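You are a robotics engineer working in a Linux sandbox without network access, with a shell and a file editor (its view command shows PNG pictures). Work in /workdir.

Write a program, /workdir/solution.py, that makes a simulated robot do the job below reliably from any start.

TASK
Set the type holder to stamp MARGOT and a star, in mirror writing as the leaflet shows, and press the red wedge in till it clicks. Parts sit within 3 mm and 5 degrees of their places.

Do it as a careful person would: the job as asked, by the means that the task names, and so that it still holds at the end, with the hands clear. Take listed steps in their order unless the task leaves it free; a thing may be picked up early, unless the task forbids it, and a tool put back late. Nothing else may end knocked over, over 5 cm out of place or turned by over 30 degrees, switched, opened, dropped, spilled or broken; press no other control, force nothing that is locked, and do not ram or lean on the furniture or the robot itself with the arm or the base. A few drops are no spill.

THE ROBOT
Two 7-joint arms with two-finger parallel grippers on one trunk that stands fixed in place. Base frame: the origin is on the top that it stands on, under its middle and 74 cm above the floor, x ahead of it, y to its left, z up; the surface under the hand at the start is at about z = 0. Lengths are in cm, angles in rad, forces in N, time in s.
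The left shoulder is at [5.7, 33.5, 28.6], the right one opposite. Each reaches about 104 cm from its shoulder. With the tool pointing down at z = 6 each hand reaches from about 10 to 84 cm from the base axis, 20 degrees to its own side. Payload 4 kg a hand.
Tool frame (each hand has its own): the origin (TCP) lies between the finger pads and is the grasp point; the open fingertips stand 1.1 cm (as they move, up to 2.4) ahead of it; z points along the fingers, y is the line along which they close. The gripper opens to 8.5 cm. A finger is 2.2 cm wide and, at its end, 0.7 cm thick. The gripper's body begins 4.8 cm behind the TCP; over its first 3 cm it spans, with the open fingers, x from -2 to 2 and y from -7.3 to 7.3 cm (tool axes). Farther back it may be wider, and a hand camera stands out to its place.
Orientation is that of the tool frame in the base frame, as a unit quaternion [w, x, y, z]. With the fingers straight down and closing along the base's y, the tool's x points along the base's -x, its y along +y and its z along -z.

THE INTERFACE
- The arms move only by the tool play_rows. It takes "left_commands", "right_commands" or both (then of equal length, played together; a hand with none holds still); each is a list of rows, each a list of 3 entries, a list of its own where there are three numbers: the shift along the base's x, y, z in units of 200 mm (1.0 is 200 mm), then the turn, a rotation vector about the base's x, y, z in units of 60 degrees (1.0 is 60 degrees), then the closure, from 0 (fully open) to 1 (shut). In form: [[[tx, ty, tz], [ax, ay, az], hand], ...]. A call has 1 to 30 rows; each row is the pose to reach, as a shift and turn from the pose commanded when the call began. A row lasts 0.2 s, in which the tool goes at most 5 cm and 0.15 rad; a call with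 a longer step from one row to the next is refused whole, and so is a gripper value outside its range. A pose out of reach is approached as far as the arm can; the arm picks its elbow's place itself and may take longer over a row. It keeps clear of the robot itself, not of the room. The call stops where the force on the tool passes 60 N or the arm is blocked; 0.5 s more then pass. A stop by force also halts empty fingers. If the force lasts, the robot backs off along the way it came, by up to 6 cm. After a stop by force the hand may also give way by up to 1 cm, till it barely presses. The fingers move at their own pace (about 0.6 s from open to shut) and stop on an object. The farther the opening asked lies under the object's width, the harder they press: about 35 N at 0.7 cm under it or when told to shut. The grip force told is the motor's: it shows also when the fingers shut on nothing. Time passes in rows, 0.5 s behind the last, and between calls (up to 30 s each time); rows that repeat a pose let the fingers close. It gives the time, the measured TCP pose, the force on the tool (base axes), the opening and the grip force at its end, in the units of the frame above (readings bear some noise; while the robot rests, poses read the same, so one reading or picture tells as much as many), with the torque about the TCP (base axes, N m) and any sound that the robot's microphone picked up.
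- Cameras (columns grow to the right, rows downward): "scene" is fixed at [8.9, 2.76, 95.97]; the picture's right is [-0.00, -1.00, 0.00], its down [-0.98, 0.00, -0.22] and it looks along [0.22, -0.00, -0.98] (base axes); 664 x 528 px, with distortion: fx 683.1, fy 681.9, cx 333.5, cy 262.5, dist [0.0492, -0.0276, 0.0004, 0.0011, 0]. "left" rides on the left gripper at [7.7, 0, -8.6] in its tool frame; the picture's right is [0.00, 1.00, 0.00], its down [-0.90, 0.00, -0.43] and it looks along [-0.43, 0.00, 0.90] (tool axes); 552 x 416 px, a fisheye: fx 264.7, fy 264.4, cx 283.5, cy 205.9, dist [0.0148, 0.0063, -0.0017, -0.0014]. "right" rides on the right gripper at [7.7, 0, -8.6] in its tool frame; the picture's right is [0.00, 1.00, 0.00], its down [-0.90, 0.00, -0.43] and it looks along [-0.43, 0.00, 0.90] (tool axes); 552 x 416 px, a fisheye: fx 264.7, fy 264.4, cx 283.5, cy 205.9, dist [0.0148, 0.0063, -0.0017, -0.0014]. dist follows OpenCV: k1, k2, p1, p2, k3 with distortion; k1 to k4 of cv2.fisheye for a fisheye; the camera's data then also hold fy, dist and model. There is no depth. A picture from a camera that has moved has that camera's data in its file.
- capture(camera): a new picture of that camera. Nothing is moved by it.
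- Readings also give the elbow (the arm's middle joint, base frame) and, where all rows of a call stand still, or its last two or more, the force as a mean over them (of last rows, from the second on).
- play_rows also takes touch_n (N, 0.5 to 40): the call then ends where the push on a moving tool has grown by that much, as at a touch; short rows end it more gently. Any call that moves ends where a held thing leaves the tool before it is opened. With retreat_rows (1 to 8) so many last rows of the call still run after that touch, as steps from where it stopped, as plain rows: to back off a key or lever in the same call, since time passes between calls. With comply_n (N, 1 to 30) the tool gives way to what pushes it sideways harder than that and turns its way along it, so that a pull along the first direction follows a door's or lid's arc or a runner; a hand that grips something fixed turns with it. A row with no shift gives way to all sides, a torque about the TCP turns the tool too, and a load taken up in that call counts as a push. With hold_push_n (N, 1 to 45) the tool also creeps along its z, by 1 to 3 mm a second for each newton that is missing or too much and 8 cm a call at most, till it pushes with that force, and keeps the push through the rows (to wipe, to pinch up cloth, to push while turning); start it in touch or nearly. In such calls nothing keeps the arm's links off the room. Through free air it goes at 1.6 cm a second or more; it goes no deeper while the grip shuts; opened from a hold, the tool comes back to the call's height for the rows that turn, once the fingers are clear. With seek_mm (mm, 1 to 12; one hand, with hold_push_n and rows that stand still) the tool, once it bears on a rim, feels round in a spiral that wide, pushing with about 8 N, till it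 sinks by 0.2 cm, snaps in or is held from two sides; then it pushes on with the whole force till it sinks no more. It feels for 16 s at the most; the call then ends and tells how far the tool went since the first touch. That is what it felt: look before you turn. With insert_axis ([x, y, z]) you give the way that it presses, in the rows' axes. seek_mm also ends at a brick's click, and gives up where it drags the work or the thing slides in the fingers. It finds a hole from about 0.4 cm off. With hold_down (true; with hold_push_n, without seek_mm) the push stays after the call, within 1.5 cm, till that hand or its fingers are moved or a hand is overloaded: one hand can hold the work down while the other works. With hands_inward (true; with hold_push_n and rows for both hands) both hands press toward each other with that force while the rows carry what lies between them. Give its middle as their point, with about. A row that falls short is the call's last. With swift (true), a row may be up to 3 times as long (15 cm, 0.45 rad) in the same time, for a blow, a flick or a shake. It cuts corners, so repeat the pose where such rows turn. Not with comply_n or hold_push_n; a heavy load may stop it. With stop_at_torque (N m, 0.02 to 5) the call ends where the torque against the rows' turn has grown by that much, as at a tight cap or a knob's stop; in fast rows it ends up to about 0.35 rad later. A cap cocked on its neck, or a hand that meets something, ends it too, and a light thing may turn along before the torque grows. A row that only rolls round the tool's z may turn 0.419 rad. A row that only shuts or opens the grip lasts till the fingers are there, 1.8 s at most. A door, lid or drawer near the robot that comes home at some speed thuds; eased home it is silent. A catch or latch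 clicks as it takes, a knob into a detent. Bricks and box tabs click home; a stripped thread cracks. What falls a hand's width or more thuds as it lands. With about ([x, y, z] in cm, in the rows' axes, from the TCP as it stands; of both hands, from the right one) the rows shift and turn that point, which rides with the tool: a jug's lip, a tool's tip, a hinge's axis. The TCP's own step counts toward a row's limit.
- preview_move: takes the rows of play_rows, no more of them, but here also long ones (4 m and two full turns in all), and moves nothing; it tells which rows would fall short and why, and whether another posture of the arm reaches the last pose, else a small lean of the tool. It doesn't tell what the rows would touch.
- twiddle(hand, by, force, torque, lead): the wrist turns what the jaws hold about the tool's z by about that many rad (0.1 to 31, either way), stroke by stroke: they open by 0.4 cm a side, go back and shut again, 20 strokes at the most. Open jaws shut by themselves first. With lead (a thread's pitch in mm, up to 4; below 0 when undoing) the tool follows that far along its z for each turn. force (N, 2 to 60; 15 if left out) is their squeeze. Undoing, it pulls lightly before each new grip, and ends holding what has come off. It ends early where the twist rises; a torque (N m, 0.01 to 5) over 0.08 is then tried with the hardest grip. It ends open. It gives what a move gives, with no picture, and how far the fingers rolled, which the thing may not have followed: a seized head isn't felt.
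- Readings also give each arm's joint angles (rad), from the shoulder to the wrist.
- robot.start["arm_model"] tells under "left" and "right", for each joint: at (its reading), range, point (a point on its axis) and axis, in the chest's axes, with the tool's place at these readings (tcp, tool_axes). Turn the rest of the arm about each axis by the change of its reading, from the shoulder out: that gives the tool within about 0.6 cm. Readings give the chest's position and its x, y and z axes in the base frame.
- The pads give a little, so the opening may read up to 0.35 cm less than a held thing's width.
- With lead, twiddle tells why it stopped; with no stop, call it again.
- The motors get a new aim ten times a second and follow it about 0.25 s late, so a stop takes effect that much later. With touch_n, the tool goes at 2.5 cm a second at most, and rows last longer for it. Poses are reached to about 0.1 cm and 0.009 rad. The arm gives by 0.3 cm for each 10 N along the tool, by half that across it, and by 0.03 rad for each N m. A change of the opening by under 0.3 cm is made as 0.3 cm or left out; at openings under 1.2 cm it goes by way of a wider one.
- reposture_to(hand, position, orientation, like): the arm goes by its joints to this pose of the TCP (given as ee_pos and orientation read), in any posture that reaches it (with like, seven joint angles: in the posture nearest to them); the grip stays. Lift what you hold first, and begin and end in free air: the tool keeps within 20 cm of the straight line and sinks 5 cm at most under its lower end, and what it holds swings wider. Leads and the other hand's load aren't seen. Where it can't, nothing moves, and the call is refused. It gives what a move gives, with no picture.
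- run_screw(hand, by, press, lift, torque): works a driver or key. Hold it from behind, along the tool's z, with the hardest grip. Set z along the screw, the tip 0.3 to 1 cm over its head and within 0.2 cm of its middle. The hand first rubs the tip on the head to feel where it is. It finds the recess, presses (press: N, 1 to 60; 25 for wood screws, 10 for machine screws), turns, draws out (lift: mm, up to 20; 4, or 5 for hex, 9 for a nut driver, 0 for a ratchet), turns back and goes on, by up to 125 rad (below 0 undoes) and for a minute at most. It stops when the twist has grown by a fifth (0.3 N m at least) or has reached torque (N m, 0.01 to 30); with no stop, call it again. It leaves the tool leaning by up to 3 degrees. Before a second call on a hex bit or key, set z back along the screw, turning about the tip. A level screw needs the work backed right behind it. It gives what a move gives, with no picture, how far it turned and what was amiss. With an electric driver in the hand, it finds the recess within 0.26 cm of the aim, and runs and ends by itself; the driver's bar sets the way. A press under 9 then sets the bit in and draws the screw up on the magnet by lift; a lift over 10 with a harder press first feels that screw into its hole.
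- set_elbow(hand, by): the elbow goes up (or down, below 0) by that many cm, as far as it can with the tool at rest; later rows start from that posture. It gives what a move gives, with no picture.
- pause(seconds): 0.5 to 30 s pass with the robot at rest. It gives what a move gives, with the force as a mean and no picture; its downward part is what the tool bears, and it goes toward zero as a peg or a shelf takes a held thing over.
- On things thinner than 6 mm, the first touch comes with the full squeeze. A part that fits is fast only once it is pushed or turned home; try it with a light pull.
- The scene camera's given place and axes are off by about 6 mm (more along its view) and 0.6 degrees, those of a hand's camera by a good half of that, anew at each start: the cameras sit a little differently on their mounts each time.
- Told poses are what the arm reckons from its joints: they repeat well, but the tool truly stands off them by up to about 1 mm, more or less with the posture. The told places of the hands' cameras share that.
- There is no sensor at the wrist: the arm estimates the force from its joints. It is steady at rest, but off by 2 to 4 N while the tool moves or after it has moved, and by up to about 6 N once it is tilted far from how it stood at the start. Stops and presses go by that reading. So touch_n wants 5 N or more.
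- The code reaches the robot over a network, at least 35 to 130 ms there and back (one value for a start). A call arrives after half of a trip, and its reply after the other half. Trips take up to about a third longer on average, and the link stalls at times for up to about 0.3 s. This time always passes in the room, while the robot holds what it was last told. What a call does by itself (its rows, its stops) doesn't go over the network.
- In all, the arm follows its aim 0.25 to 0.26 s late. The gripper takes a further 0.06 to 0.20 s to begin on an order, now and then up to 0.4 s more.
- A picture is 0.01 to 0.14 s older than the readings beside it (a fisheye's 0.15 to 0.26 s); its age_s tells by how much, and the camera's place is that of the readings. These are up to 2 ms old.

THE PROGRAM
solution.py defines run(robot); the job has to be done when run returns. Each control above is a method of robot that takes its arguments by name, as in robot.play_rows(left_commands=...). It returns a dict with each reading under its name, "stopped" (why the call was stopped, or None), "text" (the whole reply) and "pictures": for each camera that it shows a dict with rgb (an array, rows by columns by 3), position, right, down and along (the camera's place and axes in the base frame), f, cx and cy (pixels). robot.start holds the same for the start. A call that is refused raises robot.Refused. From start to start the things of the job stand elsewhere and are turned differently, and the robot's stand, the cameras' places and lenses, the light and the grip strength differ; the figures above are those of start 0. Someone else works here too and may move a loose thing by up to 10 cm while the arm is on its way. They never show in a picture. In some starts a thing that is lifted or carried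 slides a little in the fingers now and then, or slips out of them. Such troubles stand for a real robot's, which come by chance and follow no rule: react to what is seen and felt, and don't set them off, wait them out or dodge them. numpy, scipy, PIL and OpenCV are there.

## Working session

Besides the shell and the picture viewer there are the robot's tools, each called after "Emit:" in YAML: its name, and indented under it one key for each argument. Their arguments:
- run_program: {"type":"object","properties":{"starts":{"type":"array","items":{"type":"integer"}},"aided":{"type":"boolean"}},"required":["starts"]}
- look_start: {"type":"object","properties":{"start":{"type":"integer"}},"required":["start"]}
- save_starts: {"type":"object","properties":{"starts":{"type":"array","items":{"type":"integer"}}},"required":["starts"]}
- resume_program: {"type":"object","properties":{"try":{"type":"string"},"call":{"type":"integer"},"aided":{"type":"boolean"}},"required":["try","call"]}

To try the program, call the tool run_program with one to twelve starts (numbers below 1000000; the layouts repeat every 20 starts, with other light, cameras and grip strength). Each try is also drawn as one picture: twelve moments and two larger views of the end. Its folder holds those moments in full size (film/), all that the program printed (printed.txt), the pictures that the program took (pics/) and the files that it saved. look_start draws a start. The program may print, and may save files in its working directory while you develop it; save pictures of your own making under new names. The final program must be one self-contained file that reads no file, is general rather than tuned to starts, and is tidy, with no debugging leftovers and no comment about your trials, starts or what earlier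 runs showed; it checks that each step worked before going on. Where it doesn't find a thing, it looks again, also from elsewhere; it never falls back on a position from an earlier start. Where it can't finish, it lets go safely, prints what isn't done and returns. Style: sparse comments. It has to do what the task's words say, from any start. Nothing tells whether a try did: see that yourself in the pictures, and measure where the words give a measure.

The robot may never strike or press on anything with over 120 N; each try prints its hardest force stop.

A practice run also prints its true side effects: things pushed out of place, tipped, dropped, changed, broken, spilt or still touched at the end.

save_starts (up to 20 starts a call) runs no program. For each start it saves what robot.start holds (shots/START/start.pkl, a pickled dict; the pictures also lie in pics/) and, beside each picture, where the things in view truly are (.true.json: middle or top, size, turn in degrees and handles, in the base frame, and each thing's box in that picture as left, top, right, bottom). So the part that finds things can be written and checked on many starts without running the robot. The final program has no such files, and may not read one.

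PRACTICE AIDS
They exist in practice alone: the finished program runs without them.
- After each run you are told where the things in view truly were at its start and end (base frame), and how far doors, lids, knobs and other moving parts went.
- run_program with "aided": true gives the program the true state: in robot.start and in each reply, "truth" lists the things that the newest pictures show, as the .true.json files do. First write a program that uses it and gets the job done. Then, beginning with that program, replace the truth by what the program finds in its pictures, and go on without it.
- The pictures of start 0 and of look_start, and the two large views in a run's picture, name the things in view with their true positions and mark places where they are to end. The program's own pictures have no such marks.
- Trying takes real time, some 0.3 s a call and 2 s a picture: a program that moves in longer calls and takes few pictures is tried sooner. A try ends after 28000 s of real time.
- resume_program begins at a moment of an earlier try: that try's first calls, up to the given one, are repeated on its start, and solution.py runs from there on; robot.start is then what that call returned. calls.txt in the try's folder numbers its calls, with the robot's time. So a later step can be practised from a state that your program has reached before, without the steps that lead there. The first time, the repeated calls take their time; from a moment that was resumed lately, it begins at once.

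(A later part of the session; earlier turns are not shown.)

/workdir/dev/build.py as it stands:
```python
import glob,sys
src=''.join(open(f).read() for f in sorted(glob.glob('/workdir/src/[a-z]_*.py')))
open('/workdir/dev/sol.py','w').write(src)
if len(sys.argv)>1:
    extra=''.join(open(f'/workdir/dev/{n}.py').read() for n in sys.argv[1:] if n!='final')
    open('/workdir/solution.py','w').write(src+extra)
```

```bash
cd /workdir/src; cat h_table.py; sed -n 1,300p i_job.py
```

```text
def row_length(count):
    return sum(SIZE[name][0] for name in ROW[:count])


def slot(index, gap=0.0):
    """The place of the row's part number index, in the holder's frame."""
    size = SIZE[ROW[index]]
    along = POCKET if ROW[index] == 'wedge' else row_length(index) + size[0] / 2 + gap
    return flat_pose(along, 0, FLOOR + size[2] / 2, 0)


def apart(a, b):
    return float(np.linalg.norm((a - b)[:2]))


class Table:
    """What the pictures have told so far: the loose parts, the holder, and how the hands' cameras really sit."""

    def __init__(self, room):
        self.room, self.things, self.holder = room, [], None
        self.seen = np.zeros(room.grid.shape[:2])
        self.sightings, self.doubted = [], []
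        self.filled, self.heading, self.lost = 0, None, None

    def named(self, name):
        things = [thing for thing in self.things if thing.name == name]
        centre = self.holder.pose.p if self.holder else Planner.HUB
        return sorted(things, key=lambda thing: apart(thing.pose.p, centre) - 6 * min(thing.detail, 10))

    def missing(self):
        wanted = ROW[self.filled:]
        names = {name for name in wanted if len(self.named(name)) < wanted.count(name)}
        return names | ({'holder'} if self.holder is None else set())

    def on_holder(self, view, point):
        if self.holder is None:
            return False
        x, y, _ = self.holder.pose.inverse().at(view.at_height(point, 2.6))
        on_handle = np.abs(self.holder.pose.inverse().at(view.at_height(point, 1.3))[:2] + [6, 0]) < [5.5, 1.3]
        return -4 < x < CHANNEL + 1.2 and abs(y) < HALF_WIDTH + 0.3 or on_handle.all()

    def take_in(self, view, holder=False):
        """Updates the things from a picture and returns those that it shows."""
        if holder or self.holder is None:
            found = find_holder(view, self.room, self.heading)
            if found and (self.holder is None or found.detail > 0.7 * self.holder.detail
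                          or apart(found.pose.p, self.holder.pose.p) > 2):
                self.holder = found
                self.things = [thing for thing in self.things if not self.on_holder(view, thing.pose.p)]
        grid = self.room.grid + 2 * Z
        shown = view.shows(grid) & self.room.in_sight(view.eye.p, grid)
        self.seen = np.maximum(self.seen, view.detail(grid) * (morph(np.uint8(shown), cv2.MORPH_ERODE, 9) > 0))
        news = [new for new in find_types(view, self.room) + find_blocks(view, self.room, self.lost)
                if not self.on_holder(view, new.pose.p)]
        shown = [thing for thing in (self.merge(view, new) for new in news) if thing]
        for thing in shown:
            if thing.readable and thing.detail > 6 and thing.rating > 0.9:
                self.things = [other for other in self.things if other.name != thing.name or other in shown]
        self.adjust_cameras()
        return shown

    def merge(self, view, new):
        if new.detail < 10 and any(name == new.name and apart(new.pose.p, p) < 2 for name, p in self.doubted):
            return None
        old = next((thing for thing in self.things if apart(thing.pose.p, new.pose.p) < 1.6), None)
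        if old and (old.name, old.readable) != (new.name, new.readable):
            bare_brass = new.name in TYPE_WIDTH and not new.readable
            if old.detail > new.detail or bare_brass and old.readable and old.name != new.name:
                return None
            self.things.remove(old)
            old = None
        if old is None:
            self.things.append(new)
        elif new.detail > 0.85 * old.detail and not old.studied:
            old.pose, old.rating, old.detail = new.pose, new.rating, new.detail
        if new.readable and new.detail > 5:
            mark = new.pose.at(SIZE[new.name][2] / 2 * Z + STAR_MIDDLE * (new.name == 'star'))
            self.sightings.append(((old or new).mark, view, view.eye.inverse().at(mark)))
        return old or new

    def forget(self, thing):
        if thing in self.things:
            self.things.remove(thing)

    def doubt(self, thing):
        self.forget(thing)
        self.doubted.append((thing.name, thing.pose.p))

    def count_in(self):
        self.filled, self.heading, self.lost = self.filled + 1, bearing(self.holder.pose.R[:, 0]), None

    def adjust_cameras(self):
        """Corrects the cameras' mounts so that all sightings of each unmoved type agree."""
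        if not self.sightings:
            return
        first, blocks, seen_at, sigmas = {}, [], [], []

        def columns(key, sigma):
            if key not in first:
                first[key] = len(sigmas)
                sigmas.extend(sigma)
            return slice(first[key], first[key] + len(sigma))

        for mark, view, local in self.sightings:
            ray = view.told.R @ local
            ray *= (2.5 - view.told.p[2]) / ray[2]
            flatten = (np.eye(3) - np.outer(ray, Z) / ray[2])[:2]
            effect = np.hstack([flatten @ view.told.R, flatten @ np.cross(view.told.R.T, ray).T])
            blocks.append([(columns(id(view.mount), [0.3] * 3 + [0.005] * 3), effect),
                           (columns(view, [0.04] * 3 + [0.0012] * 3), effect), (columns(mark, [1e3] * 2), -np.eye(2))])
            seen_at.append((view.told.p + ray)[:2])
        A = np.zeros((len(blocks), 2, len(sigmas)))
        for row, entries in zip(A, blocks):
            for where, block in entries:
                row[:, where] = block
        seen_at, weights = np.array(seen_at), np.full(len(A), 1 / 0.05)
        for _ in range(4):
            weighted = (A * weights[:, None, None]).reshape(-1, len(sigmas))
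            x = np.linalg.solve(weighted.T @ weighted + np.diag(np.array(sigmas) ** -2.0),
                                -weighted.T @ (seen_at * weights[:, None]).ravel())
            weights = 1 / np.hypot(0.05, 0.7 * np.linalg.norm(A @ x + seen_at, axis=1))
        for _, view, _ in self.sightings:
            view.mount[:] = x[columns(id(view.mount), [0] * 6)]

    def boxes(self, margin, but=None, holder=True):
        boxes = [(thing.pose, SIZE[thing.name]) for thing in self.things if thing is not but]
        if holder and self.holder:
            row = row_length(self.filled)
            for middle, size in (((CHANNEL / 2, 0, 1), (CHANNEL + 2 * END_WALL, 2 * HALF_WIDTH, RIM)),
                                 ((-6, 0, 1.1), (10.5, 1.9, 2.2)), ((row / 2, 0, 1.65), (row, 2.2, 3.3 * (row > 0)))):
                boxes.append((self.holder.pose @ flat_pose(*middle, 0), np.array(size)))
        return [(pose, size + 2 * margin) for pose, size in boxes]

    def free_spots(self, thing):
        """Well-seen places with room around them, the nearest first."""
        spots = np.vstack([thing.pose.p * [1, 1, 0], level_grid(20, 44, -24, 25, 3, 0).reshape(-1, 3)])
        cells = np.clip(((spots - self.room.grid[0, 0]) / self.room.PITCH).astype(int)[:, :2], 0,
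                        np.array(self.seen.shape) - 1)
        room = np.min([box_gaps(pose, size, spots + Z) for pose, size in self.boxes(0, thing)] +
                      [self.room.leaflet_gap(spots) - 4], 0)
        spots = spots[(room > 4) & (self.seen[tuple(cells.T)] > 4)]
        return spots[np.argsort(np.linalg.norm(spots - thing.pose.p, axis=1))]


GRIP_HEIGHT, CARRY_HEIGHT, APPROACH = 3.72, 8.1, 5.5
LANDING_GAP, PROUD, JAW_PLAY, SQUEEZE, NARROW = 0.7, 0.15, 1.2, 0.8, 0.6
NUDGES = [(0, 0), (0, 0), (0, 0.04), (0, -0.04), (0.3, 0.08), (0.3, -0.08)]
WEDGE_NUDGES = [(0, 0), (0, 0), (0.17, 0), (-0.17, 0), (0, 0.12), (0, -0.12)]

# The hand's pose in the base frame and in the part's. The part goes to one of the rests, or with none to the holder.
Step = namedtuple('Step', 'arm grasp grip rests')
Load = namedtuple('Load', 'thing grip')


def width_across(name, pose, hand):
    return float(np.abs(hand.R[:, 1] @ pose.R) @ SIZE[name])


def backed_off(hand):
    return hand.shifted(-APPROACH * hand.R[:, 2])


def carried(hand):
    return hand.shifted((CARRY_HEIGHT - GRIP_HEIGHT) * Z - hand.R[:, 2] * [4, 4, 0])


def setting_grasps(name, pose):
    """Grasps from above that leave the face toward the handle standing a little out of the fingers."""
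    width, _, height = SIZE[name]
    ahead = 0 if name == 'wedge' else 1.1 + PROUD - width / 2
    for flip, heading in product((0, np.pi)[:1 + (name in REVERSIBLE)], (0, np.pi)):
        grip = Pose(np.array([ahead, 0, GRIP_HEIGHT - height / 2]), hand_axes(heading))
        yield pose @ flat_pose(0, 0, 0, flip) @ grip, grip


def grasp_on_table(name, pose, way, tilt=0, ahead=0.0):
    """The hand looks along way, is tilted by so many degrees and has its fingertips ahead of the part's middle."""
    height, R = extent(name, pose.R)[2], hand_axes(bearing(way), np.radians(tilt))
    tip = pose.p + ahead * way + (max(height - 1.35, 0.25 + 1.1 * abs(R[2, 0])) - height / 2) * Z
    return Pose(tip - fingertip(2) * R[:, 2], R)


def tipping_grasps(name, pose):
    """Grasps for a quarter turn about the fingers' closing line that stands a lying part up, and that turn."""
    ways = [-pose.R[:, 2]] if abs(pose.R[2, 2]) < 0.5 else level_axes(pose)
    for (sign, tilt), way in product(((1, -30), (1, -18), (-1, 60)), ways):
        ahead = -sign * max(0.45, 1.25 - np.abs(way @ pose.R) @ SIZE[name] / 2)
        yield grasp_on_table(name, pose, sign * way, tilt, ahead), turn(np.pi / 2 * np.cross(Z, way))


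def shifting_grasps(name, pose):
    """Grasps for moving a part as it rests: square to its sides if there is room, else from any side."""
    ways = level_axes(pose)
    options = [(way, tilt, 0) for tilt in (0, 15, -15, 30, -30, 45) for way in ways]
    options += [(turn(yaw * Z) @ way, 0, ahead) for yaw in (0, 0.26, -0.26, 0.52, -0.52, 0.78)
                for ahead in (0.7, -0.7, 0) for way in ways]
    return [(grasp_on_table(name, pose, *option), np.eye(3)) for option in options]


class Job:
    def __init__(self, robot):
        self.robot, self.room = robot, Room()
        self.arms = [Arm(robot, side) for side in ('left', 'right')]
        self.planner, self.table = Planner(self.room), Table(self.room)
        self.arm, self.hint, self.fell, self.failed = self.arms[0], None, None, []

    def partner(self, arm):
        return self.arms[arm is self.arms[0]]

    def arms_in_turn(self):
        return self.arm, self.partner(self.arm)

    def other_body(self, arm):
        """The other arm as it will stand while this one works."""
        other = self.partner(arm)
        return other.body() if other.parked else other.chain.body(other.parking, 3.4)

    # Looking

    def view_of(self, picture, camera):
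        return View(picture, camera, np.vstack([arm.body() for arm in self.arms] + [MAST[:-1]]))

    def look(self, arm):
        return self.view_of(self.robot.capture(camera=arm.side)['pictures'][arm.side], arm.camera)

    def get_bearings(self):
        pictures = self.robot.start['pictures']
        views = [self.view_of(pictures[arm.side], arm.camera) for arm in self.arms]
        for view in views + [self.view_of(pictures['scene'], Camera(pictures['scene']))]:
            self.room.add(view)
        self.room.find_walls()
        self.room.find_leaflets()
        for view in views:
            self.table.take_in(view, holder=True)
        for arm in self.arms:
            with suppress(Blocked):
                self.travel(arm, Visit([arm.aim.raised_to(34)], arm.opening, []))
            arm.jaws(3.4)
            arm.parking = self.parking_posture(arm)
        if self.table.holder and self.table.holder.pose.at(CHANNEL / 2 * X)[1] < -14:
            self.arm = self.arms[1]

    def go_above(self, spot, height, headings=None, arms=None):
        """Brings a hand's camera above a spot; returns the arm that got there, if any."""
        for arm in arms or self.arms_in_turn():
            for heading in headings or arm.heading + np.pi / 4 * np.array([0, 1, -1, 2, -2, 4]):
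                R = hand_axes(heading)
                visit = Visit([Pose(np.array([*spot[:2], height]) - R @ [7.7, 0, -8.6], R)], 3.4, self.table.boxes(1))
                if self.try_to_go(arm, visit):
                    return arm
        return None

    def look_from(self, spot, height, headings=None, arms=None):
        arm = self.go_above(spot, height, headings, arms)
        if arm:
            view = self.look(arm)
            self.room.add(view)
            self.room.find_leaflets()
            self.table.take_in(view, holder=True)
        return arm

    def follow_hint(self, done):
        """Looks where something was last seen or dropped."""
        spot, self.hint = self.hint, None
        if spot is not None and not done():
            self.look_from(spot, 27)
        if spot is not None and not done():
            self.look_from(spot + 9 * unit((Planner.HUB - spot) * [1, 1, 0]), 32)

    def search(self, done):
        """Follows the hint, then looks wherever the table is least well seen, until done()."""
        table, grid = self.table, self.room.grid
        self.follow_hint(done)
        wanted = (grid[..., 0] > 1) & (grid[..., 0] < 58) & (grid[..., 1] > self.room.right + 7) & (grid[..., 1] < 38)
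        wanted &= self.room.gaps > 1
        for height in (34, 25):
            spots = [np.array(spot) for spot in product((11, 26, 42), (-46, -28, -10, 10, 26))]
            while spots and not done():
                unseen = grid[wanted & (table.seen < 200 / height)][:, :2]
                gains = [np.sum(np.linalg.norm(unseen - spot, axis=1) < height / 2) for spot in spots]
                if max(gains) < 20:
                    break
                self.look_from(spots.pop(int(np.argmax(gains))), height)
            if done():
                return
            table.seen *= 0.6
        table.doubted.clear()

    def locate(self, name):
        def found():
            return name not in self.table.missing()

        if not found():
            self.table.lost = name
            self.follow_hint(found)
            if not found() and self.fell is not None:
                self.pick_off_holder(name, self.fell)
            self.search(found)
        if not self.table.named(name):
            raise Trouble(f'the {name} is not to be found')
        return self.table.named(name)[0]

    def lose_holder(self):
        self.table.holder, self.hint = None, self.table.holder.pose.at(CHANNEL / 2 * X)

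    def locate_holder(self):
        if self.table.holder is None:
            self.search(lambda: self.table.holder)
        if self.table.holder is None:
            raise Trouble('the holder is not to be found')

    def calibrate(self, arm):
        """Two pictures of the same types from opposite sides show how the camera really sits."""
        middle = Planner.HUB + 4 * arm.outward * Y
        marks = sorted((thing.pose.p for thing in self.table.things if thing.name in TYPE_WIDTH),
                       key=lambda p: apart(p, middle))
        spot = np.clip(np.mean(marks[:3] or [middle], 0), middle - [5, 14, 0], middle + [5, 14, 0])
        self.look_from(spot, 27, arms=[arm])
        self.look_from(spot, 24, [arm.heading + np.pi + turned for turned in (0, 0.6, -0.6, 1.2, -1.2)], [arm])
        arm.calibrated = True

    def inspect(self, arm, thing):
        """Measures the thing from close by; forgets it if it isn't there."""
        expected, view = thing.pose, self.look(arm)
        shown = not thing.studied and thing in self.table.take_in(view)
        if thing.readable:
            spread = on_level(0.1 if shown else 0.3, 0.06 * (thing.name != 'O'))
            pose, rating = fit(view, thing.pose, glyph_probe(thing.name), spread)
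            pose, there = square_up(view, thing.name, pose), rating > 0.78
        else:
            pose, rating = fit_body(view, thing.name, thing.pose, 0.2, 0.08)
            there = is_block(view, thing.name, pose, rating + 1.8 * (thing.detail > 10))
        if not there or thing not in self.table.things:
            self.table.doubt(thing)
            self.hint = expected.p
            return False
        if thing.name == 'wedge':
            pose = best_end(view, pose, 0.33 * thing.studied)
            thing.studied |= abs(pose.R[2, 2]) > 0.9
        thing.pose, thing.detail = pose, view.detail(pose.p)
        return True

    def study(self, thing):
        """Finds out where a lying wedge has its foot, or a tumbled type its face."""
        arm = next(filter(None, (self.go_above(thing.pose.p, height) for height in (17, 21, 25))), None)
        if arm and not self.inspect(arm, thing):
            return
        if thing.name in TYPE_WIDTH:
            thing.pose = self.find_face(thing.name, thing.pose)
        thing.studied = True

    def find_face(self, name, pose):
        """Looks at a tumbled type from around; if no side is its face, it stands on that."""
        first = bearing(level_axes(pose)[0]) + np.pi / 4
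        for way in first + np.pi / 2 * np.array([0, 2, 1, 3]):
            headings = sorted((way + np.pi / 2, way - np.pi / 2), key=lambda h: -np.cos(h - self.arm.heading))
            arm = self.go_above(pose.p + 14 * turn(way * Z) @ X, 16, headings)
            found = arm and read_side(self.look(arm), name, pose)
            if found:
                return found
        return pose

    # Moving

    def postures(self, arm, visit, near=None):
        return self.planner.postures(arm, visit, self.other_body(arm), arm.q if near is None else near)

    def parking_visits(self, arm):
        for place in ((27, 37, 44), (30, 32, 46), (34, 27, 48), (36, 22, 56)):
            for heading in arm.heading + np.pi / 4 * np.array([0, 1, -1, 2, -2, 4]):
                yield Visit([Pose(np.array(place) * [1, arm.outward, 1.0], hand_axes(heading))], 3.4, [])

    def parking_posture(self, arm):
        for visit in self.parking_visits(arm):
            q = self.planner.postures(arm, visit, self.partner(arm).chain.column, arm.q)
            if len(q):
                return q[0]
        return arm.q

    def park(self, arm):
        for visit in self.parking_visits(arm):
            if len(self.planner.postures(arm, visit, self.partner(arm).body(), arm.q)):
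                with suppress(Blocked):
                    self.travel(arm, visit)
                    break
        arm.parked = True

    def go(self, arm, visit):
        if not self.partner(arm).parked:
            self.park(self.partner(arm))
        self.arm, arm.parked = arm, False
        self.travel(arm, visit)

    def try_to_go(self, arm, visit):
        if len(self.postures(arm, visit)):
            with suppress(Blocked):
                self.go(arm, visit)
                return True
        return False

    def travel(self, arm, visit):
        stop = None
        for _ in range(4):
            legs = self.planner.route(arm, visit, self.table.boxes(0.4), self.partner(arm).body())
            if not arm.load:
                arm.set_jaws(visit.opening)
            legs[-1] += [visit.poses[0]] * 2
            for leg in legs:
                stop = arm.play(leg) if isinstance(leg, list) else arm.repose(leg)
                self.check_load(arm)
                if stop:
                    if 'outside' in stop or 'force' in stop:
                        self.room.note_bump(arm.body())
                    break
            else:
                return
        raise Blocked(stop)

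    def check_load(self, arm):
        if arm.load and not arm.holds:
            raise Trouble('the part has slipped')

    # Choosing how to take a part

    def taking(self, thing, grasp):
        opening = width_across(thing.name, thing.pose, grasp) + JAW_PLAY
        return Visit([backed_off(grasp), grasp, carried(grasp)], opening, self.table.boxes(0.1, thing))

    def setting(self, index, grip):
        """From a pose that shows one of the holder's ends, over the slot and down into it."""
        holder = self.table.holder.pose
        landing = slot(index, LANDING_GAP) @ grip
        sight = np.clip(landing.p[0], *((6.9, 13) if grip.R[0, 0] > 0 else (4.2, 10.3)))
        poses = [carried(landing).shifted((sight - landing.p[0]) * X), carried(landing), landing]
        return Visit([holder @ pose for pose in poses], SIZE[ROW[index]][1] + 0.9, [])

    def putting(self, load, rest):
        hand = rest @ load.grip
        opening = width_across(load.thing.name, rest, hand) + JAW_PLAY
        return Visit([carried(hand), hand, backed_off(hand)], opening, self.table.boxes(0.3, load.thing))

    def has_failed(self, arm, grasp, direct):
```

```bash
cd /workdir/src; sed -n 300,700p i_job.py
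```

```text
    def has_failed(self, arm, grasp, direct):
        return any(step.arm is arm and (step.rests is None) == direct and np.sum(step.grasp.R * grasp.R) > 2.95
                   and apart(step.grasp.p, grasp.p) < 2 for step in self.failed)

    def direct_step(self, thing, index):
        """The easiest way for one hand to take the thing and set it."""
        options = []
        for arm, (grasp, grip) in product(self.arms, setting_grasps(thing.name, thing.pose)):
            taking = [] if self.has_failed(arm, grasp, True) else self.postures(arm, self.taking(thing, grasp))
            setting = self.postures(arm, self.setting(index, grip), taking[0]) if len(taking) else []
            if len(setting):
                strain = sum(self.planner.strain(arm, q[0], self.other_body(arm)) for q in (taking, setting))
                cost = effort(taking[0], arm.q) + effort(setting[0], taking[0]) + strain + 2.5 * (arm is not self.arm)
                options.append((cost, Step(arm, grasp, grip, None)))
        return min(options, key=lambda option: option[0])[1] if options else None

    def table_step(self, thing, index, grasps):
        """A way to put the thing down anew so that the work on it can go on."""
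        for arm, grasp, swing, posture in islice(self.usable_grasps(thing, grasps), 6):
            grip = thing.pose.inverse() @ grasp
            rests = (rest for rest in self.resting_places(arm, Load(thing, grip), swing, posture)
                     if self.can_go_on(thing, rest, index))
            first = next(rests, None)
            if first:
                return Step(arm, grasp, grip, chain([first], rests))
        return None

    def usable_grasps(self, thing, grasps):
        for (grasp, swing), arm in product(grasps(thing.name, thing.pose), self.arms_in_turn()):
            taking = [] if self.has_failed(arm, grasp, False) else self.postures(arm, self.taking(thing, grasp))
            if len(taking):
                yield arm, grasp, swing, taking[0]

    def resting_places(self, arm, load, swing, near):
        thing = load.thing
        spots, turned = self.table.free_spots(thing), swing @ thing.pose.R
        for spot, yaw in product(spots[np.r_[:min(len(spots), 3), 3:len(spots):5]], (0, 0.8, -0.8, 1.6, -1.6, 3.1)):
            rest = Pose(spot + extent(thing.name, turned)[2] / 2 * Z, turn(yaw * Z) @ turned)
            if len(self.postures(arm, self.putting(load, rest), near)):
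                yield rest

    def can_go_on(self, thing, rest, index):
        if apart(rest.p, thing.pose.p) < 5 and np.sum(rest.R * thing.pose.R) > 2.9:
            return False
        before, thing.pose = thing.pose, rest
        if thing.upright:
            fine = self.direct_step(thing, index) is not None
        else:
            grasp, _ = next(tipping_grasps(thing.name, rest))
            fine = any(len(self.postures(arm, self.taking(thing, grasp))) for arm in self.arms)
        thing.pose = before
        return fine

    def reaches_slot(self, thing, index):
        return any(len(self.postures(arm, self.setting(index, grip)))
                   for arm, (_, grip) in product(self.arms_in_turn(), setting_grasps(thing.name, thing.pose)))

    def choose(self, thing, index):
        while not self.reaches_slot(thing, index):
            if not self.room.allow_nearer():
                self.lose_holder()
                raise Trouble('the holder is out of reach')
        step = self.direct_step(thing, index) if thing.upright else self.table_step(thing, index, tipping_grasps)
        step = step or self.table_step(thing, index, shifting_grasps)
        if step is None:
            self.failed.clear()
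            self.room.allow_nearer()
            self.table.doubt(thing)
            self.hint = thing.pose.p
            raise Trouble(f'the {thing.name} is out of reach')
        return step

    # Handling

    def advance(self, index):
        """Does the next step toward setting the row's part; returns whether it has been set."""
        name = ROW[index]
        self.locate_holder()
        thing = self.locate(name)
        if name != 'spacer' and not thing.upright and not thing.studied:
            self.study(thing)
            return False
        step = self.choose(thing, index)
        if not step.arm.calibrated:
            self.calibrate(step.arm)
            return False
        try:
            if not self.take(thing, step):
                return False
            if step.rests:
                self.put_down(step.arm, step.rests)
                return False
            self.insert(step.arm, index)
        except Blocked:
            self.failed.append(step)
            raise
        if not self.in_place(index):
            self.hint = self.fell = self.table.holder.pose.at(slot(index).p)
            raise Trouble(f'the {name} is not in its place')
        return True

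    def take(self, thing, step):
        """Takes the thing up, unless a last look shows that the plan no longer suits."""
        arm, planned = step.arm, thing.pose
        self.go(arm, self.taking(thing, step.grasp))
        if not self.inspect(arm, thing):
            self.failed.append(step)
            return False
        flips = (0, np.pi) if thing.name in REVERSIBLE and thing.upright else (0,)
        change = min((thing.pose @ flat_pose(0, 0, 0, flip) @ planned.inverse() for flip in flips),
                     key=lambda pose: -np.trace(pose.R))
        grasp = change @ step.grasp
        visit = self.taking(thing, grasp)
        moved = apart(thing.pose.p, planned.p)
        if moved > 1.2 or np.trace(change.R) < 2.94:
            return False
        if not self.planner.serves(arm, arm.q[None], Visit([arm.aim] + visit.poses, *visit[1:]),
                                   self.other_body(arm), -0.08)[0]:
            if moved > 0.15:
                return False
            raise Blocked('there is no room for the grasp')
        thing.pose = grasp @ step.grip.inverse()
        self.grab(arm, thing, grasp)
        return True

    def grab(self, arm, thing, grasp):
        width = width_across(thing.name, thing.pose, grasp)
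        along = grasp.R[:, 2]
        arm.move(grasp.shifted(-2.2 * along), 1.7)
        thing.mark = object()
        if arm.feel(grasp, 0.45, 9):
            arm.move(backed_off(grasp), 2)
            raise Blocked('the fingers met something')
        square = np.abs(grasp.R[:, 1] @ thing.pose.R).max() > 0.99
        arm.jaws(width - SQUEEZE if square else NARROW)
        if not arm.holds or square and abs(arm.opening - width) > 0.13:
            found = arm.opening
            arm.jaws(width + JAW_PLAY)
            arm.move(backed_off(grasp), 2)
            thing.studied = False
            raise Trouble(f'the jaws found {found:.2f} cm instead of {width:.2f}')
        held = grasp.inverse() @ thing.pose
        if thing.name == 'wedge' and thing.upright:
            seen = arm.pose.inverse().at(fit_gripped(self.look(arm), thing.pose, arm.pose))
            held = held.shifted(np.clip(seen - held.p, -0.3, 0.3) * X)
        arm.load = Load(thing, held.inverse())
        self.table.forget(thing)
        arm.move(carried(grasp), 1.5)
        self.check_load(arm)

    def let_go(self, arm, opening, away):
        arm.jaws(opening)
        arm.load = None
        arm.move(away, 2, rest=2)

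    def put_down(self, arm, rests):
        thing, grip = arm.load
        rest = next((rest for rest in islice(rests, 12) if self.try_to_go(arm, self.putting(arm.load, rest))), None)
        if rest is None:
            raise Blocked(f'there is no place for the {thing.name}')
        hand = rest @ grip
        arm.move(hand.shifted(1.1 * Z), 1.2)
        if arm.feel(hand.shifted(-0.1 * Z), 0.25):
            arm.move(arm.aim.shifted(0.08 * Z))
        self.check_load(arm)
        self.let_go(arm, arm.opening + JAW_PLAY, backed_off(arm.aim))
        thing.pose, thing.detail, thing.studied = rest, 5.0, False
        self.table.things.append(thing)

    def track_holder(self, view, least):
        """Measures the holder anew, elsewhere if it rates under least; returns whether it is about where it was."""
        before = self.table.holder.pose
        pose, rating, _ = fit_holder(view, before, 0.25)
        if rating < least:
            found = find_holder(view, self.room)
            if found is None:
                self.lose_holder()
                self.locate_holder()
                return False
            pose = found.pose
        self.table.holder.pose = pose
        return max(apart(pose.at(u * X), before.at(u * X)) for u in (0, CHANNEL)) < 0.8

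    def measure_held(self, arm, view, name, grip):
        """The held part in the tool frame, and how that shifts for each cm that it has slid out."""
        held, top = grip.inverse(), SIZE[name][2] / 2 * Z
        held = held.shifted(fingers_middle(view, arm.pose, arm.opening) * Y)
        if name not in TYPE_WIDTH:
            return held, np.zeros(3)
        pose = arm.pose @ held
        for spread in ([0.2, 0.03, 0.2, 0, 0.03, 0], [0.04, 0.02, 0.05, 0, 0.02, 0]):
            pose, rating = fit(view, pose, glyph_probe(name), spread, arm.pose.R, rounds=5)
        if rating < 0.7:
            raise Trouble(f'the {name} sits askew in the fingers')
        eye, face = arm.pose.inverse().at([view.eye.p, pose.at(top)])
        ray = (face - eye) / (face - eye)[2]
        return held.shifted(((face + ray * (held.at(top) - face)[2]) - held.at(top)) * X), ray * X

    def lower_into(self, arm, landing, play):
        """Lowers the held part, within play along and across; returns how far above the landing it touched down."""
        above = landing.shifted((RIM - FLOOR + 0.55) * Z)
        offset = np.zeros(3)
        for _ in range(3):
            arm.move(landing.raised_to(max(arm.aim.p[2], above.p[2] + 1.2)).shifted(offset), 1.5)
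            arm.play(glide(arm.aim, above.shifted(offset + 0.9 * Z), 0.8) +
                     glide(above.shifted(offset + 0.9 * Z), above.shifted(offset), 0.3))
            error = (arm.pose.p - above.p) @ landing.R[:, :2]
            if np.all(np.abs(error) < play):
                break
            offset = offset - 0.8 * landing.R[:, :2] @ (error * (np.abs(error) > 0.5 * np.array(play)))
        self.check_load(arm)
        arm.feel(landing.shifted(offset - 0.7 * Z), 0.2)
        self.check_load(arm)
        return arm.pose.p[2] - landing.p[2]

    def insert(self, arm, index):
        name, grip = ROW[index], arm.load.grip
        nudges = list(WEDGE_NUDGES if name == 'wedge' else NUDGES)
        steady = True
        for _ in range(9):
            self.go(arm, self.setting(index, grip))
            view = self.look(arm)
            steady = self.track_holder(view, 3.2 if steady else 2.0)
            if not steady:
                continue
            held, slip = self.measure_held(arm, view, name, grip)
            place = self.table.holder.pose @ slot(index, LANDING_GAP)
            landing = place.shifted(place.R @ [*nudges.pop(0), 0]) @ held.inverse()
            arm.heard.clear()
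            high = self.lower_into(arm, landing, (0.06, 0.04) if name == 'wedge' else (0.3, 0.025))
            if name == 'wedge' and high < 1.8 and self.press(arm, landing):
                break
            if name != 'wedge' and high < 0.8:
                self.close_up(arm, index, held.shifted(slip * max(high, 0)))
                break
            arm.move(arm.aim.raised_to(CARRY_HEIGHT), 1.5)
            if not nudges:
                raise Blocked(f'the {name} does not go into the holder')
        else:
            raise Trouble('the holder does not stay put')
        self.let_go(arm, SIZE[name][1] + 0.9, arm.aim.raised_to(9.5))

    def close_up(self, arm, index, held):
        """Slides the held part along the channel up to the row; the last one takes out the row's slack."""
        holder = self.table.holder.pose
        home = holder @ slot(index, -0.15 if ROW[index + 1] == 'wedge' else -0.03) @ held.inverse()
        start = arm.aim.shifted(0.12 * Z)
        way = ((home.p - arm.pose.p) @ holder.R[:, 0]) * holder.R[:, 0]
        arm.play([start] + glide(start, start.shifted(way), 0.2))

    def press(self, arm, landing):
        """Pushes the wedge harder step by step while it sinks, then eases off; returns whether it clicked."""
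        def under(depth):
            return Pose(arm.aim.p * [1, 1, 0] + (arm.pose.p[2] - depth) * Z, arm.aim.R)

        for depth in (0.9, 1.1, 1.4, 1.7, 2.0):
            arm.play(glide(arm.aim, under(depth), 0.25), give=2.5)
            if arm.clicked or arm.push > 40 or arm.pose.p[2] > landing.p[2] + 0.8:
                break
        arm.move(under(0.15), 0.3)
        return arm.clicked

    def in_place(self, index):
        """Whether the part shows in its slot, from where the hand is or else from above."""
        holder = self.table.holder
        for height in (None, 18, 23):
            arm = self.go_above(holder.pose.at(slot(index).p), height) if height else self.arm
            if arm:
                view = self.look(arm)
                pose, rating, _ = fit_holder(view, holder.pose, 0.1)
                if rating > 3.5:
                    holder.pose = pose
                if stands_at(view, ROW[index], holder.pose @ slot(index)):
                    return True
        return False

    def pick_off_holder(self, name, spot):
        """Pinches along the holder, just over its rim and its row, for a part that fell near; lays it on the table."""
        holder, end = self.table.holder.pose, row_length(self.table.filled)
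        near = holder.inverse().at(spot)
        if abs(near[1]) > 9 or abs(near[0] - CHANNEL / 2) > 17:
            return
        places = [(x, 0, RIM + 0.1) for x in np.arange(end + 1.55 if end else 0, CHANNEL + 1, 1.3)]
        places += [(x, 0, FLOOR + 2.65) for x in np.arange(0, end + 0.8 if end else 0, 1.3)]
        for place in sorted(places, key=lambda place: abs(place[0] - near[0])):
            arm = self.pinch(holder, place)
            if arm and arm.holds:
                bottom = arm.aim.p - (fingertip(2) + 0.25) * Z
                thing = Thing(name, Pose(bottom + SIZE[name][2] / 2 * Z, holder.R))
                arm.load = Load(thing, thing.pose.inverse() @ arm.aim)
                arm.move(carried(arm.aim), 1.0)
                self.check_load(arm)
                return self.free_hand()

    def pinch(self, holder, place):
        for arm in self.arms_in_turn():
            for heading in sorted((0, np.pi), key=lambda h: -np.cos(bearing(holder.R[:, 0]) + h - arm.heading)):
                grasp = holder @ Pose(place + fingertip(2) * Z, hand_axes(heading))
                visit = Visit([grasp.shifted(2.5 * Z), grasp, carried(grasp)], 6.5, self.table.boxes(0, holder=False))
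                if self.try_to_go(arm, visit) and not arm.feel(grasp, 0.5, 9):
                    arm.jaws(NARROW)
                    if not arm.holds:
                        arm.jaws(visit.opening)
                    return arm
        return None

    def free_hand(self):
        arm = self.arm
        if arm.load and arm.holds:
            self.put_down(arm, chain(self.resting_places(arm, arm.load, np.eye(3), arm.q), [arm.load.thing.pose]))
        elif arm.load:
            arm.load, self.hint, self.fell = None, arm.pose.p, arm.pose.p
            arm.jaws(3.4)
            arm.move(arm.aim.raised_to(CARRY_HEIGHT))

    def set_part(self, index):
        troubles, self.fell = 0, None
        for _ in range(50):
            try:
                self.free_hand()
                if self.advance(index):
                    return
            except Trouble as error:
                print(f'{ROW[index]}: {error}')
                troubles += 1
                if troubles == 12:
                    break
        raise Trouble(f'the {ROW[index]} could not be set')

    def do(self):
        self.get_bearings()
        self.search(lambda: not self.table.missing())
        for index in range(len(ROW)):
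            self.set_part(index)
            self.table.count_in()

    def finish(self):
        with suppress(Trouble, self.robot.Refused):
            self.free_hand()
        with suppress(Trouble, self.robot.Refused):
            self.park(self.arm)


def run(robot):
    job = Job(robot)
    try:
        job.do()
        print('The row is set and the wedge has clicked.')
    except (Trouble, robot.Refused) as error:
        print(f'Not set: {", ".join(ROW[job.table.filled:])} ({error}).')
    job.finish()
```

```bash
cd /workdir/dev; cat drop.py; cat debug.py; sed -i 's/^_P_TABLE *, *_P_HOLDER *=.*/_P_TABLE,_P_HOLDER=0.3,0.06/' drop.py; head -5 drop.py; cp -r /workdir/src /tmp/src_022; python3 build.py debug drop
```

```text
_P_TABLE, _P_HOLDER = 0.2, 0.2
_debug_run = run


def run(robot):
    rng = np.random.default_rng(int(robot.start['pictures']['scene']['rgb'].sum()) % 100000)
    count = {}

    def release(self, arm, what):
        closure = arm.closure
        arm.jaws(arm.opening + 1.0)
        arm.closure = closure
        arm.play([arm.aim] * 3)
        print(f'DROP {arm.load.thing.name} {what} at {arm.pose.p.round(1)}')
        self.check_load(arm)

    grab, measure = Job.grab, Job.measure_held

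    def grab2(self, arm, thing, grasp):
        grab(self, arm, thing, grasp)
        if count.get(thing.name, 0) < 1 and rng.random() < _P_TABLE and grasp.R[2, 2] < -0.99:
            a = rng.uniform(0, 2 * np.pi)
            goal = Pose(arm.aim.p + [*rng.normal(0, 1.5, 2), rng.uniform(1, 4)], turn(rng.uniform(0.6, 1.0) * np.array([np.cos(a), np.sin(a), 0])) @ arm.aim.R)
            if self.planner.serves(arm, arm.q[None], Visit([arm.aim, goal], 3.4, self.table.boxes(0.5)), self.other_body(arm))[0]:
                count[thing.name] = count.get(thing.name, 0) + 1
                arm.move(goal, rest=2)
                release(self, arm, 'tilted')

    def measure2(self, arm, view, name, grip):
        r = measure(self, arm, view, name, grip)
        if count.get(name, 0) < 1 and rng.random() < _P_HOLDER:
            count[name] = count.get(name, 0) + 1
            index = self.table.filled
            over = carried(self.table.holder.pose @ slot(index, LANDING_GAP) @ grip)
            s = rng.choice([0, rng.random(), 1])
            goal = Pose(arm.aim.p + s * (over.p - arm.aim.p) + self.table.holder.pose.R[:, 1] * rng.choice([0, 0, rng.normal(0, 1)]), arm.aim.R)
            arm.move(goal, 1.5, rest=2)
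            release(self, arm, f'over holder {self.table.holder.pose.inverse().at(goal.p).round(1)}')
        return r

    Job.grab, Job.measure_held = grab2, measure2
    _debug_run(robot)


import pickle as _pickle, time as _time, traceback as _tb
np.set_printoptions(precision=2, suppress=True, linewidth=200)
_plain_run = run
_file = open('trace.txt', 'w')
_print = print


def print(*a):
    _print(*a, file=_file, flush=True)
    if isinstance(a[0], str) and not a[0].startswith(' '):
        _print(*[str(x)[:300 if 'Traceback' not in a[0] else 3000] for x in a])


def _nm(t):
    n = t['name'].replace('letter ', '').replace(' type', '').replace('blank ', '').replace('locking ', '').replace('type ', '')
    return n.upper() if len(n) == 1 else n


class _Spy:
    def __init__(s, robot):
        s.robot, s.start, s.Refused, s.log, s.n, s.pic = robot, robot.start, robot.Refused, [], 0, 0
        s.truth, s.clock = robot.start.get('truth') or [], 0
        s.keep('start', {}, robot.start)

    def keep(s, name, k, r):
        r = dict(r)
        r['pictures'] = {c: dict(p, rgb=cv2.imencode('.png', p['rgb'])[1]) for c, p in (r.get('pictures') or {}).items()}
        s.log.append((name, k, r))

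    def __getattr__(s, name):
        def call(**k):
            s.n += 1
            try:
                r = getattr(s.robot, name)(**k)
            except s.Refused as e:
                print(f'      [{s.n}] REFUSED {name} {e}')
                s.log.append((name, k, str(e)))
                raise
            s.keep(name, k, r)
            s.clock = r.get('clock', s.clock)
            if name == 'capture':
                s.pic += 1
                s.truth = r.get('truth') or []
            a = k.get('hand') or ('left' if k.get('left_commands') else 'right')
            if name != 'capture' and (r['stopped'] and 'as was asked' not in r['stopped'] or r.get('heard') or 'out of reach' in r['text'] or name == 'reposture_to'):
                print(f'      [{s.n}] {name} {a} stop={r["stopped"]} heard={r.get("heard")} at {r[a + "_ee_pos"]} F {r[a + "_ft_force"]} open {r[a + "_opening"]}',
                      r['text'][:300] if 'out of reach' in r['text'] else '')
            return r
        return call


def _describe(x):
    if isinstance(x, Arm): return x.side
    if isinstance(x, Thing): return f'{x.name}@{x.pose.p}/{np.degrees(bearing(x.pose.R[:, 0])):.0f}{"" if x.upright else " lying"} r{x.rating:.2f}'
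    if isinstance(x, Pose): return f'{x.p}'
    if isinstance(x, tuple): return '(' + ' '.join(map(_describe, x)) + ')'
    if isinstance(x, float): return f'{x:.2f}'
    if isinstance(x, (int, str, bool, np.bool_)) or x is None or isinstance(x, np.ndarray) and x.size < 8: return str(x)
    return '.'


def _trace(spy):
    def wrap(name):
        f = getattr(Job, name)

        def g(self, *a, **k):
            n, t = spy.n, _time.process_time()
            try:
                r = f(self, *a, **k)
            except Trouble as e:
                print(f'  {spy.clock:.0f}s [{n}-{spy.n}] p{spy.pic} {name}', *map(_describe, a), '!!', e)
                raise
            extra = ''
            for x in a:
                if isinstance(x, Thing) and spy.truth and name in ('inspect', 'study'):
                    tr = min(spy.truth, key=lambda tr: apart(np.array(tr['centre']), x.pose.p))
                    extra += f' truth {_nm(tr)} d{x.pose.p - tr["centre"]} yaw {tr["yaw"]} tilt {tr["tilt"]}'
            if name in ('in_place', 'track_holder', 'check_row') and self.table.holder:
                for tr in spy.truth:
                    if _nm(tr) == 'holder':
                        H = flat_pose(*tr['centre'][:2], 0, np.radians(tr['yaw'])) @ Pose(-3.35 * X, np.eye(3))
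                        e = H.inverse() @ self.table.holder.pose
                        extra += f' holder err {e.p[:2]} {np.degrees(bearing(e.R[:, 0])):.1f}'
                        if name != 'track_holder':
                            row = sorted((tuple(H.inverse().at(u['centre']).round(2).tolist()), _nm(u), (u['yaw'] - tr['yaw'] + 180) % 360 - 180, u['tilt']) for u in spy.truth if _nm(u) in SIZE)
                            extra += ' ' + ' '.join(f'{n}{p}{y:.0f}/{ti}' for p, n, y, ti in [u for u in row if -1 < u[0][0] < 18 and abs(u[0][1]) < 2.5][-2:])
            if name == 'calibrate':
                extra += f' mount {a[0].camera.mount[:3]} {np.degrees(a[0].camera.mount[3:])}'
            if name in ('get_bearings', 'search'):
                extra += ' ' + ' '.join(t.name for t in self.table.things) + f' missing {self.table.missing()}'
            print(f'  {spy.clock:.0f}s [{n}-{spy.n}] p{spy.pic} {name}', *map(_describe, a), '->', _describe(r), extra,
                  f'cpu {_time.process_time() - t:.1f}' if _time.process_time() - t > 3 else '')
            return r
        setattr(Job, name, g)
    for name in ('get_bearings search look_from calibrate inspect study park choose grab put_down track_holder measure_held lower_into '
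                 'press in_place find_face pick_off_holder pinch').split():
        if hasattr(Job, name):
            wrap(name)


def run(robot):
    spy, t = _Spy(robot), _time.time()
    _trace(spy)
    try:
        _plain_run(spy)
    except Exception:
        print(_tb.format_exc())
    print(f'clock {spy.clock:.0f} calls {spy.n} pics {spy.pic} real {_time.time() - t:.0f}')
    _pickle.dump(spy.log, open('log.pkl', 'wb'))


_P_TABLE,_P_HOLDER=0.3,0.06
_debug_run = run
```

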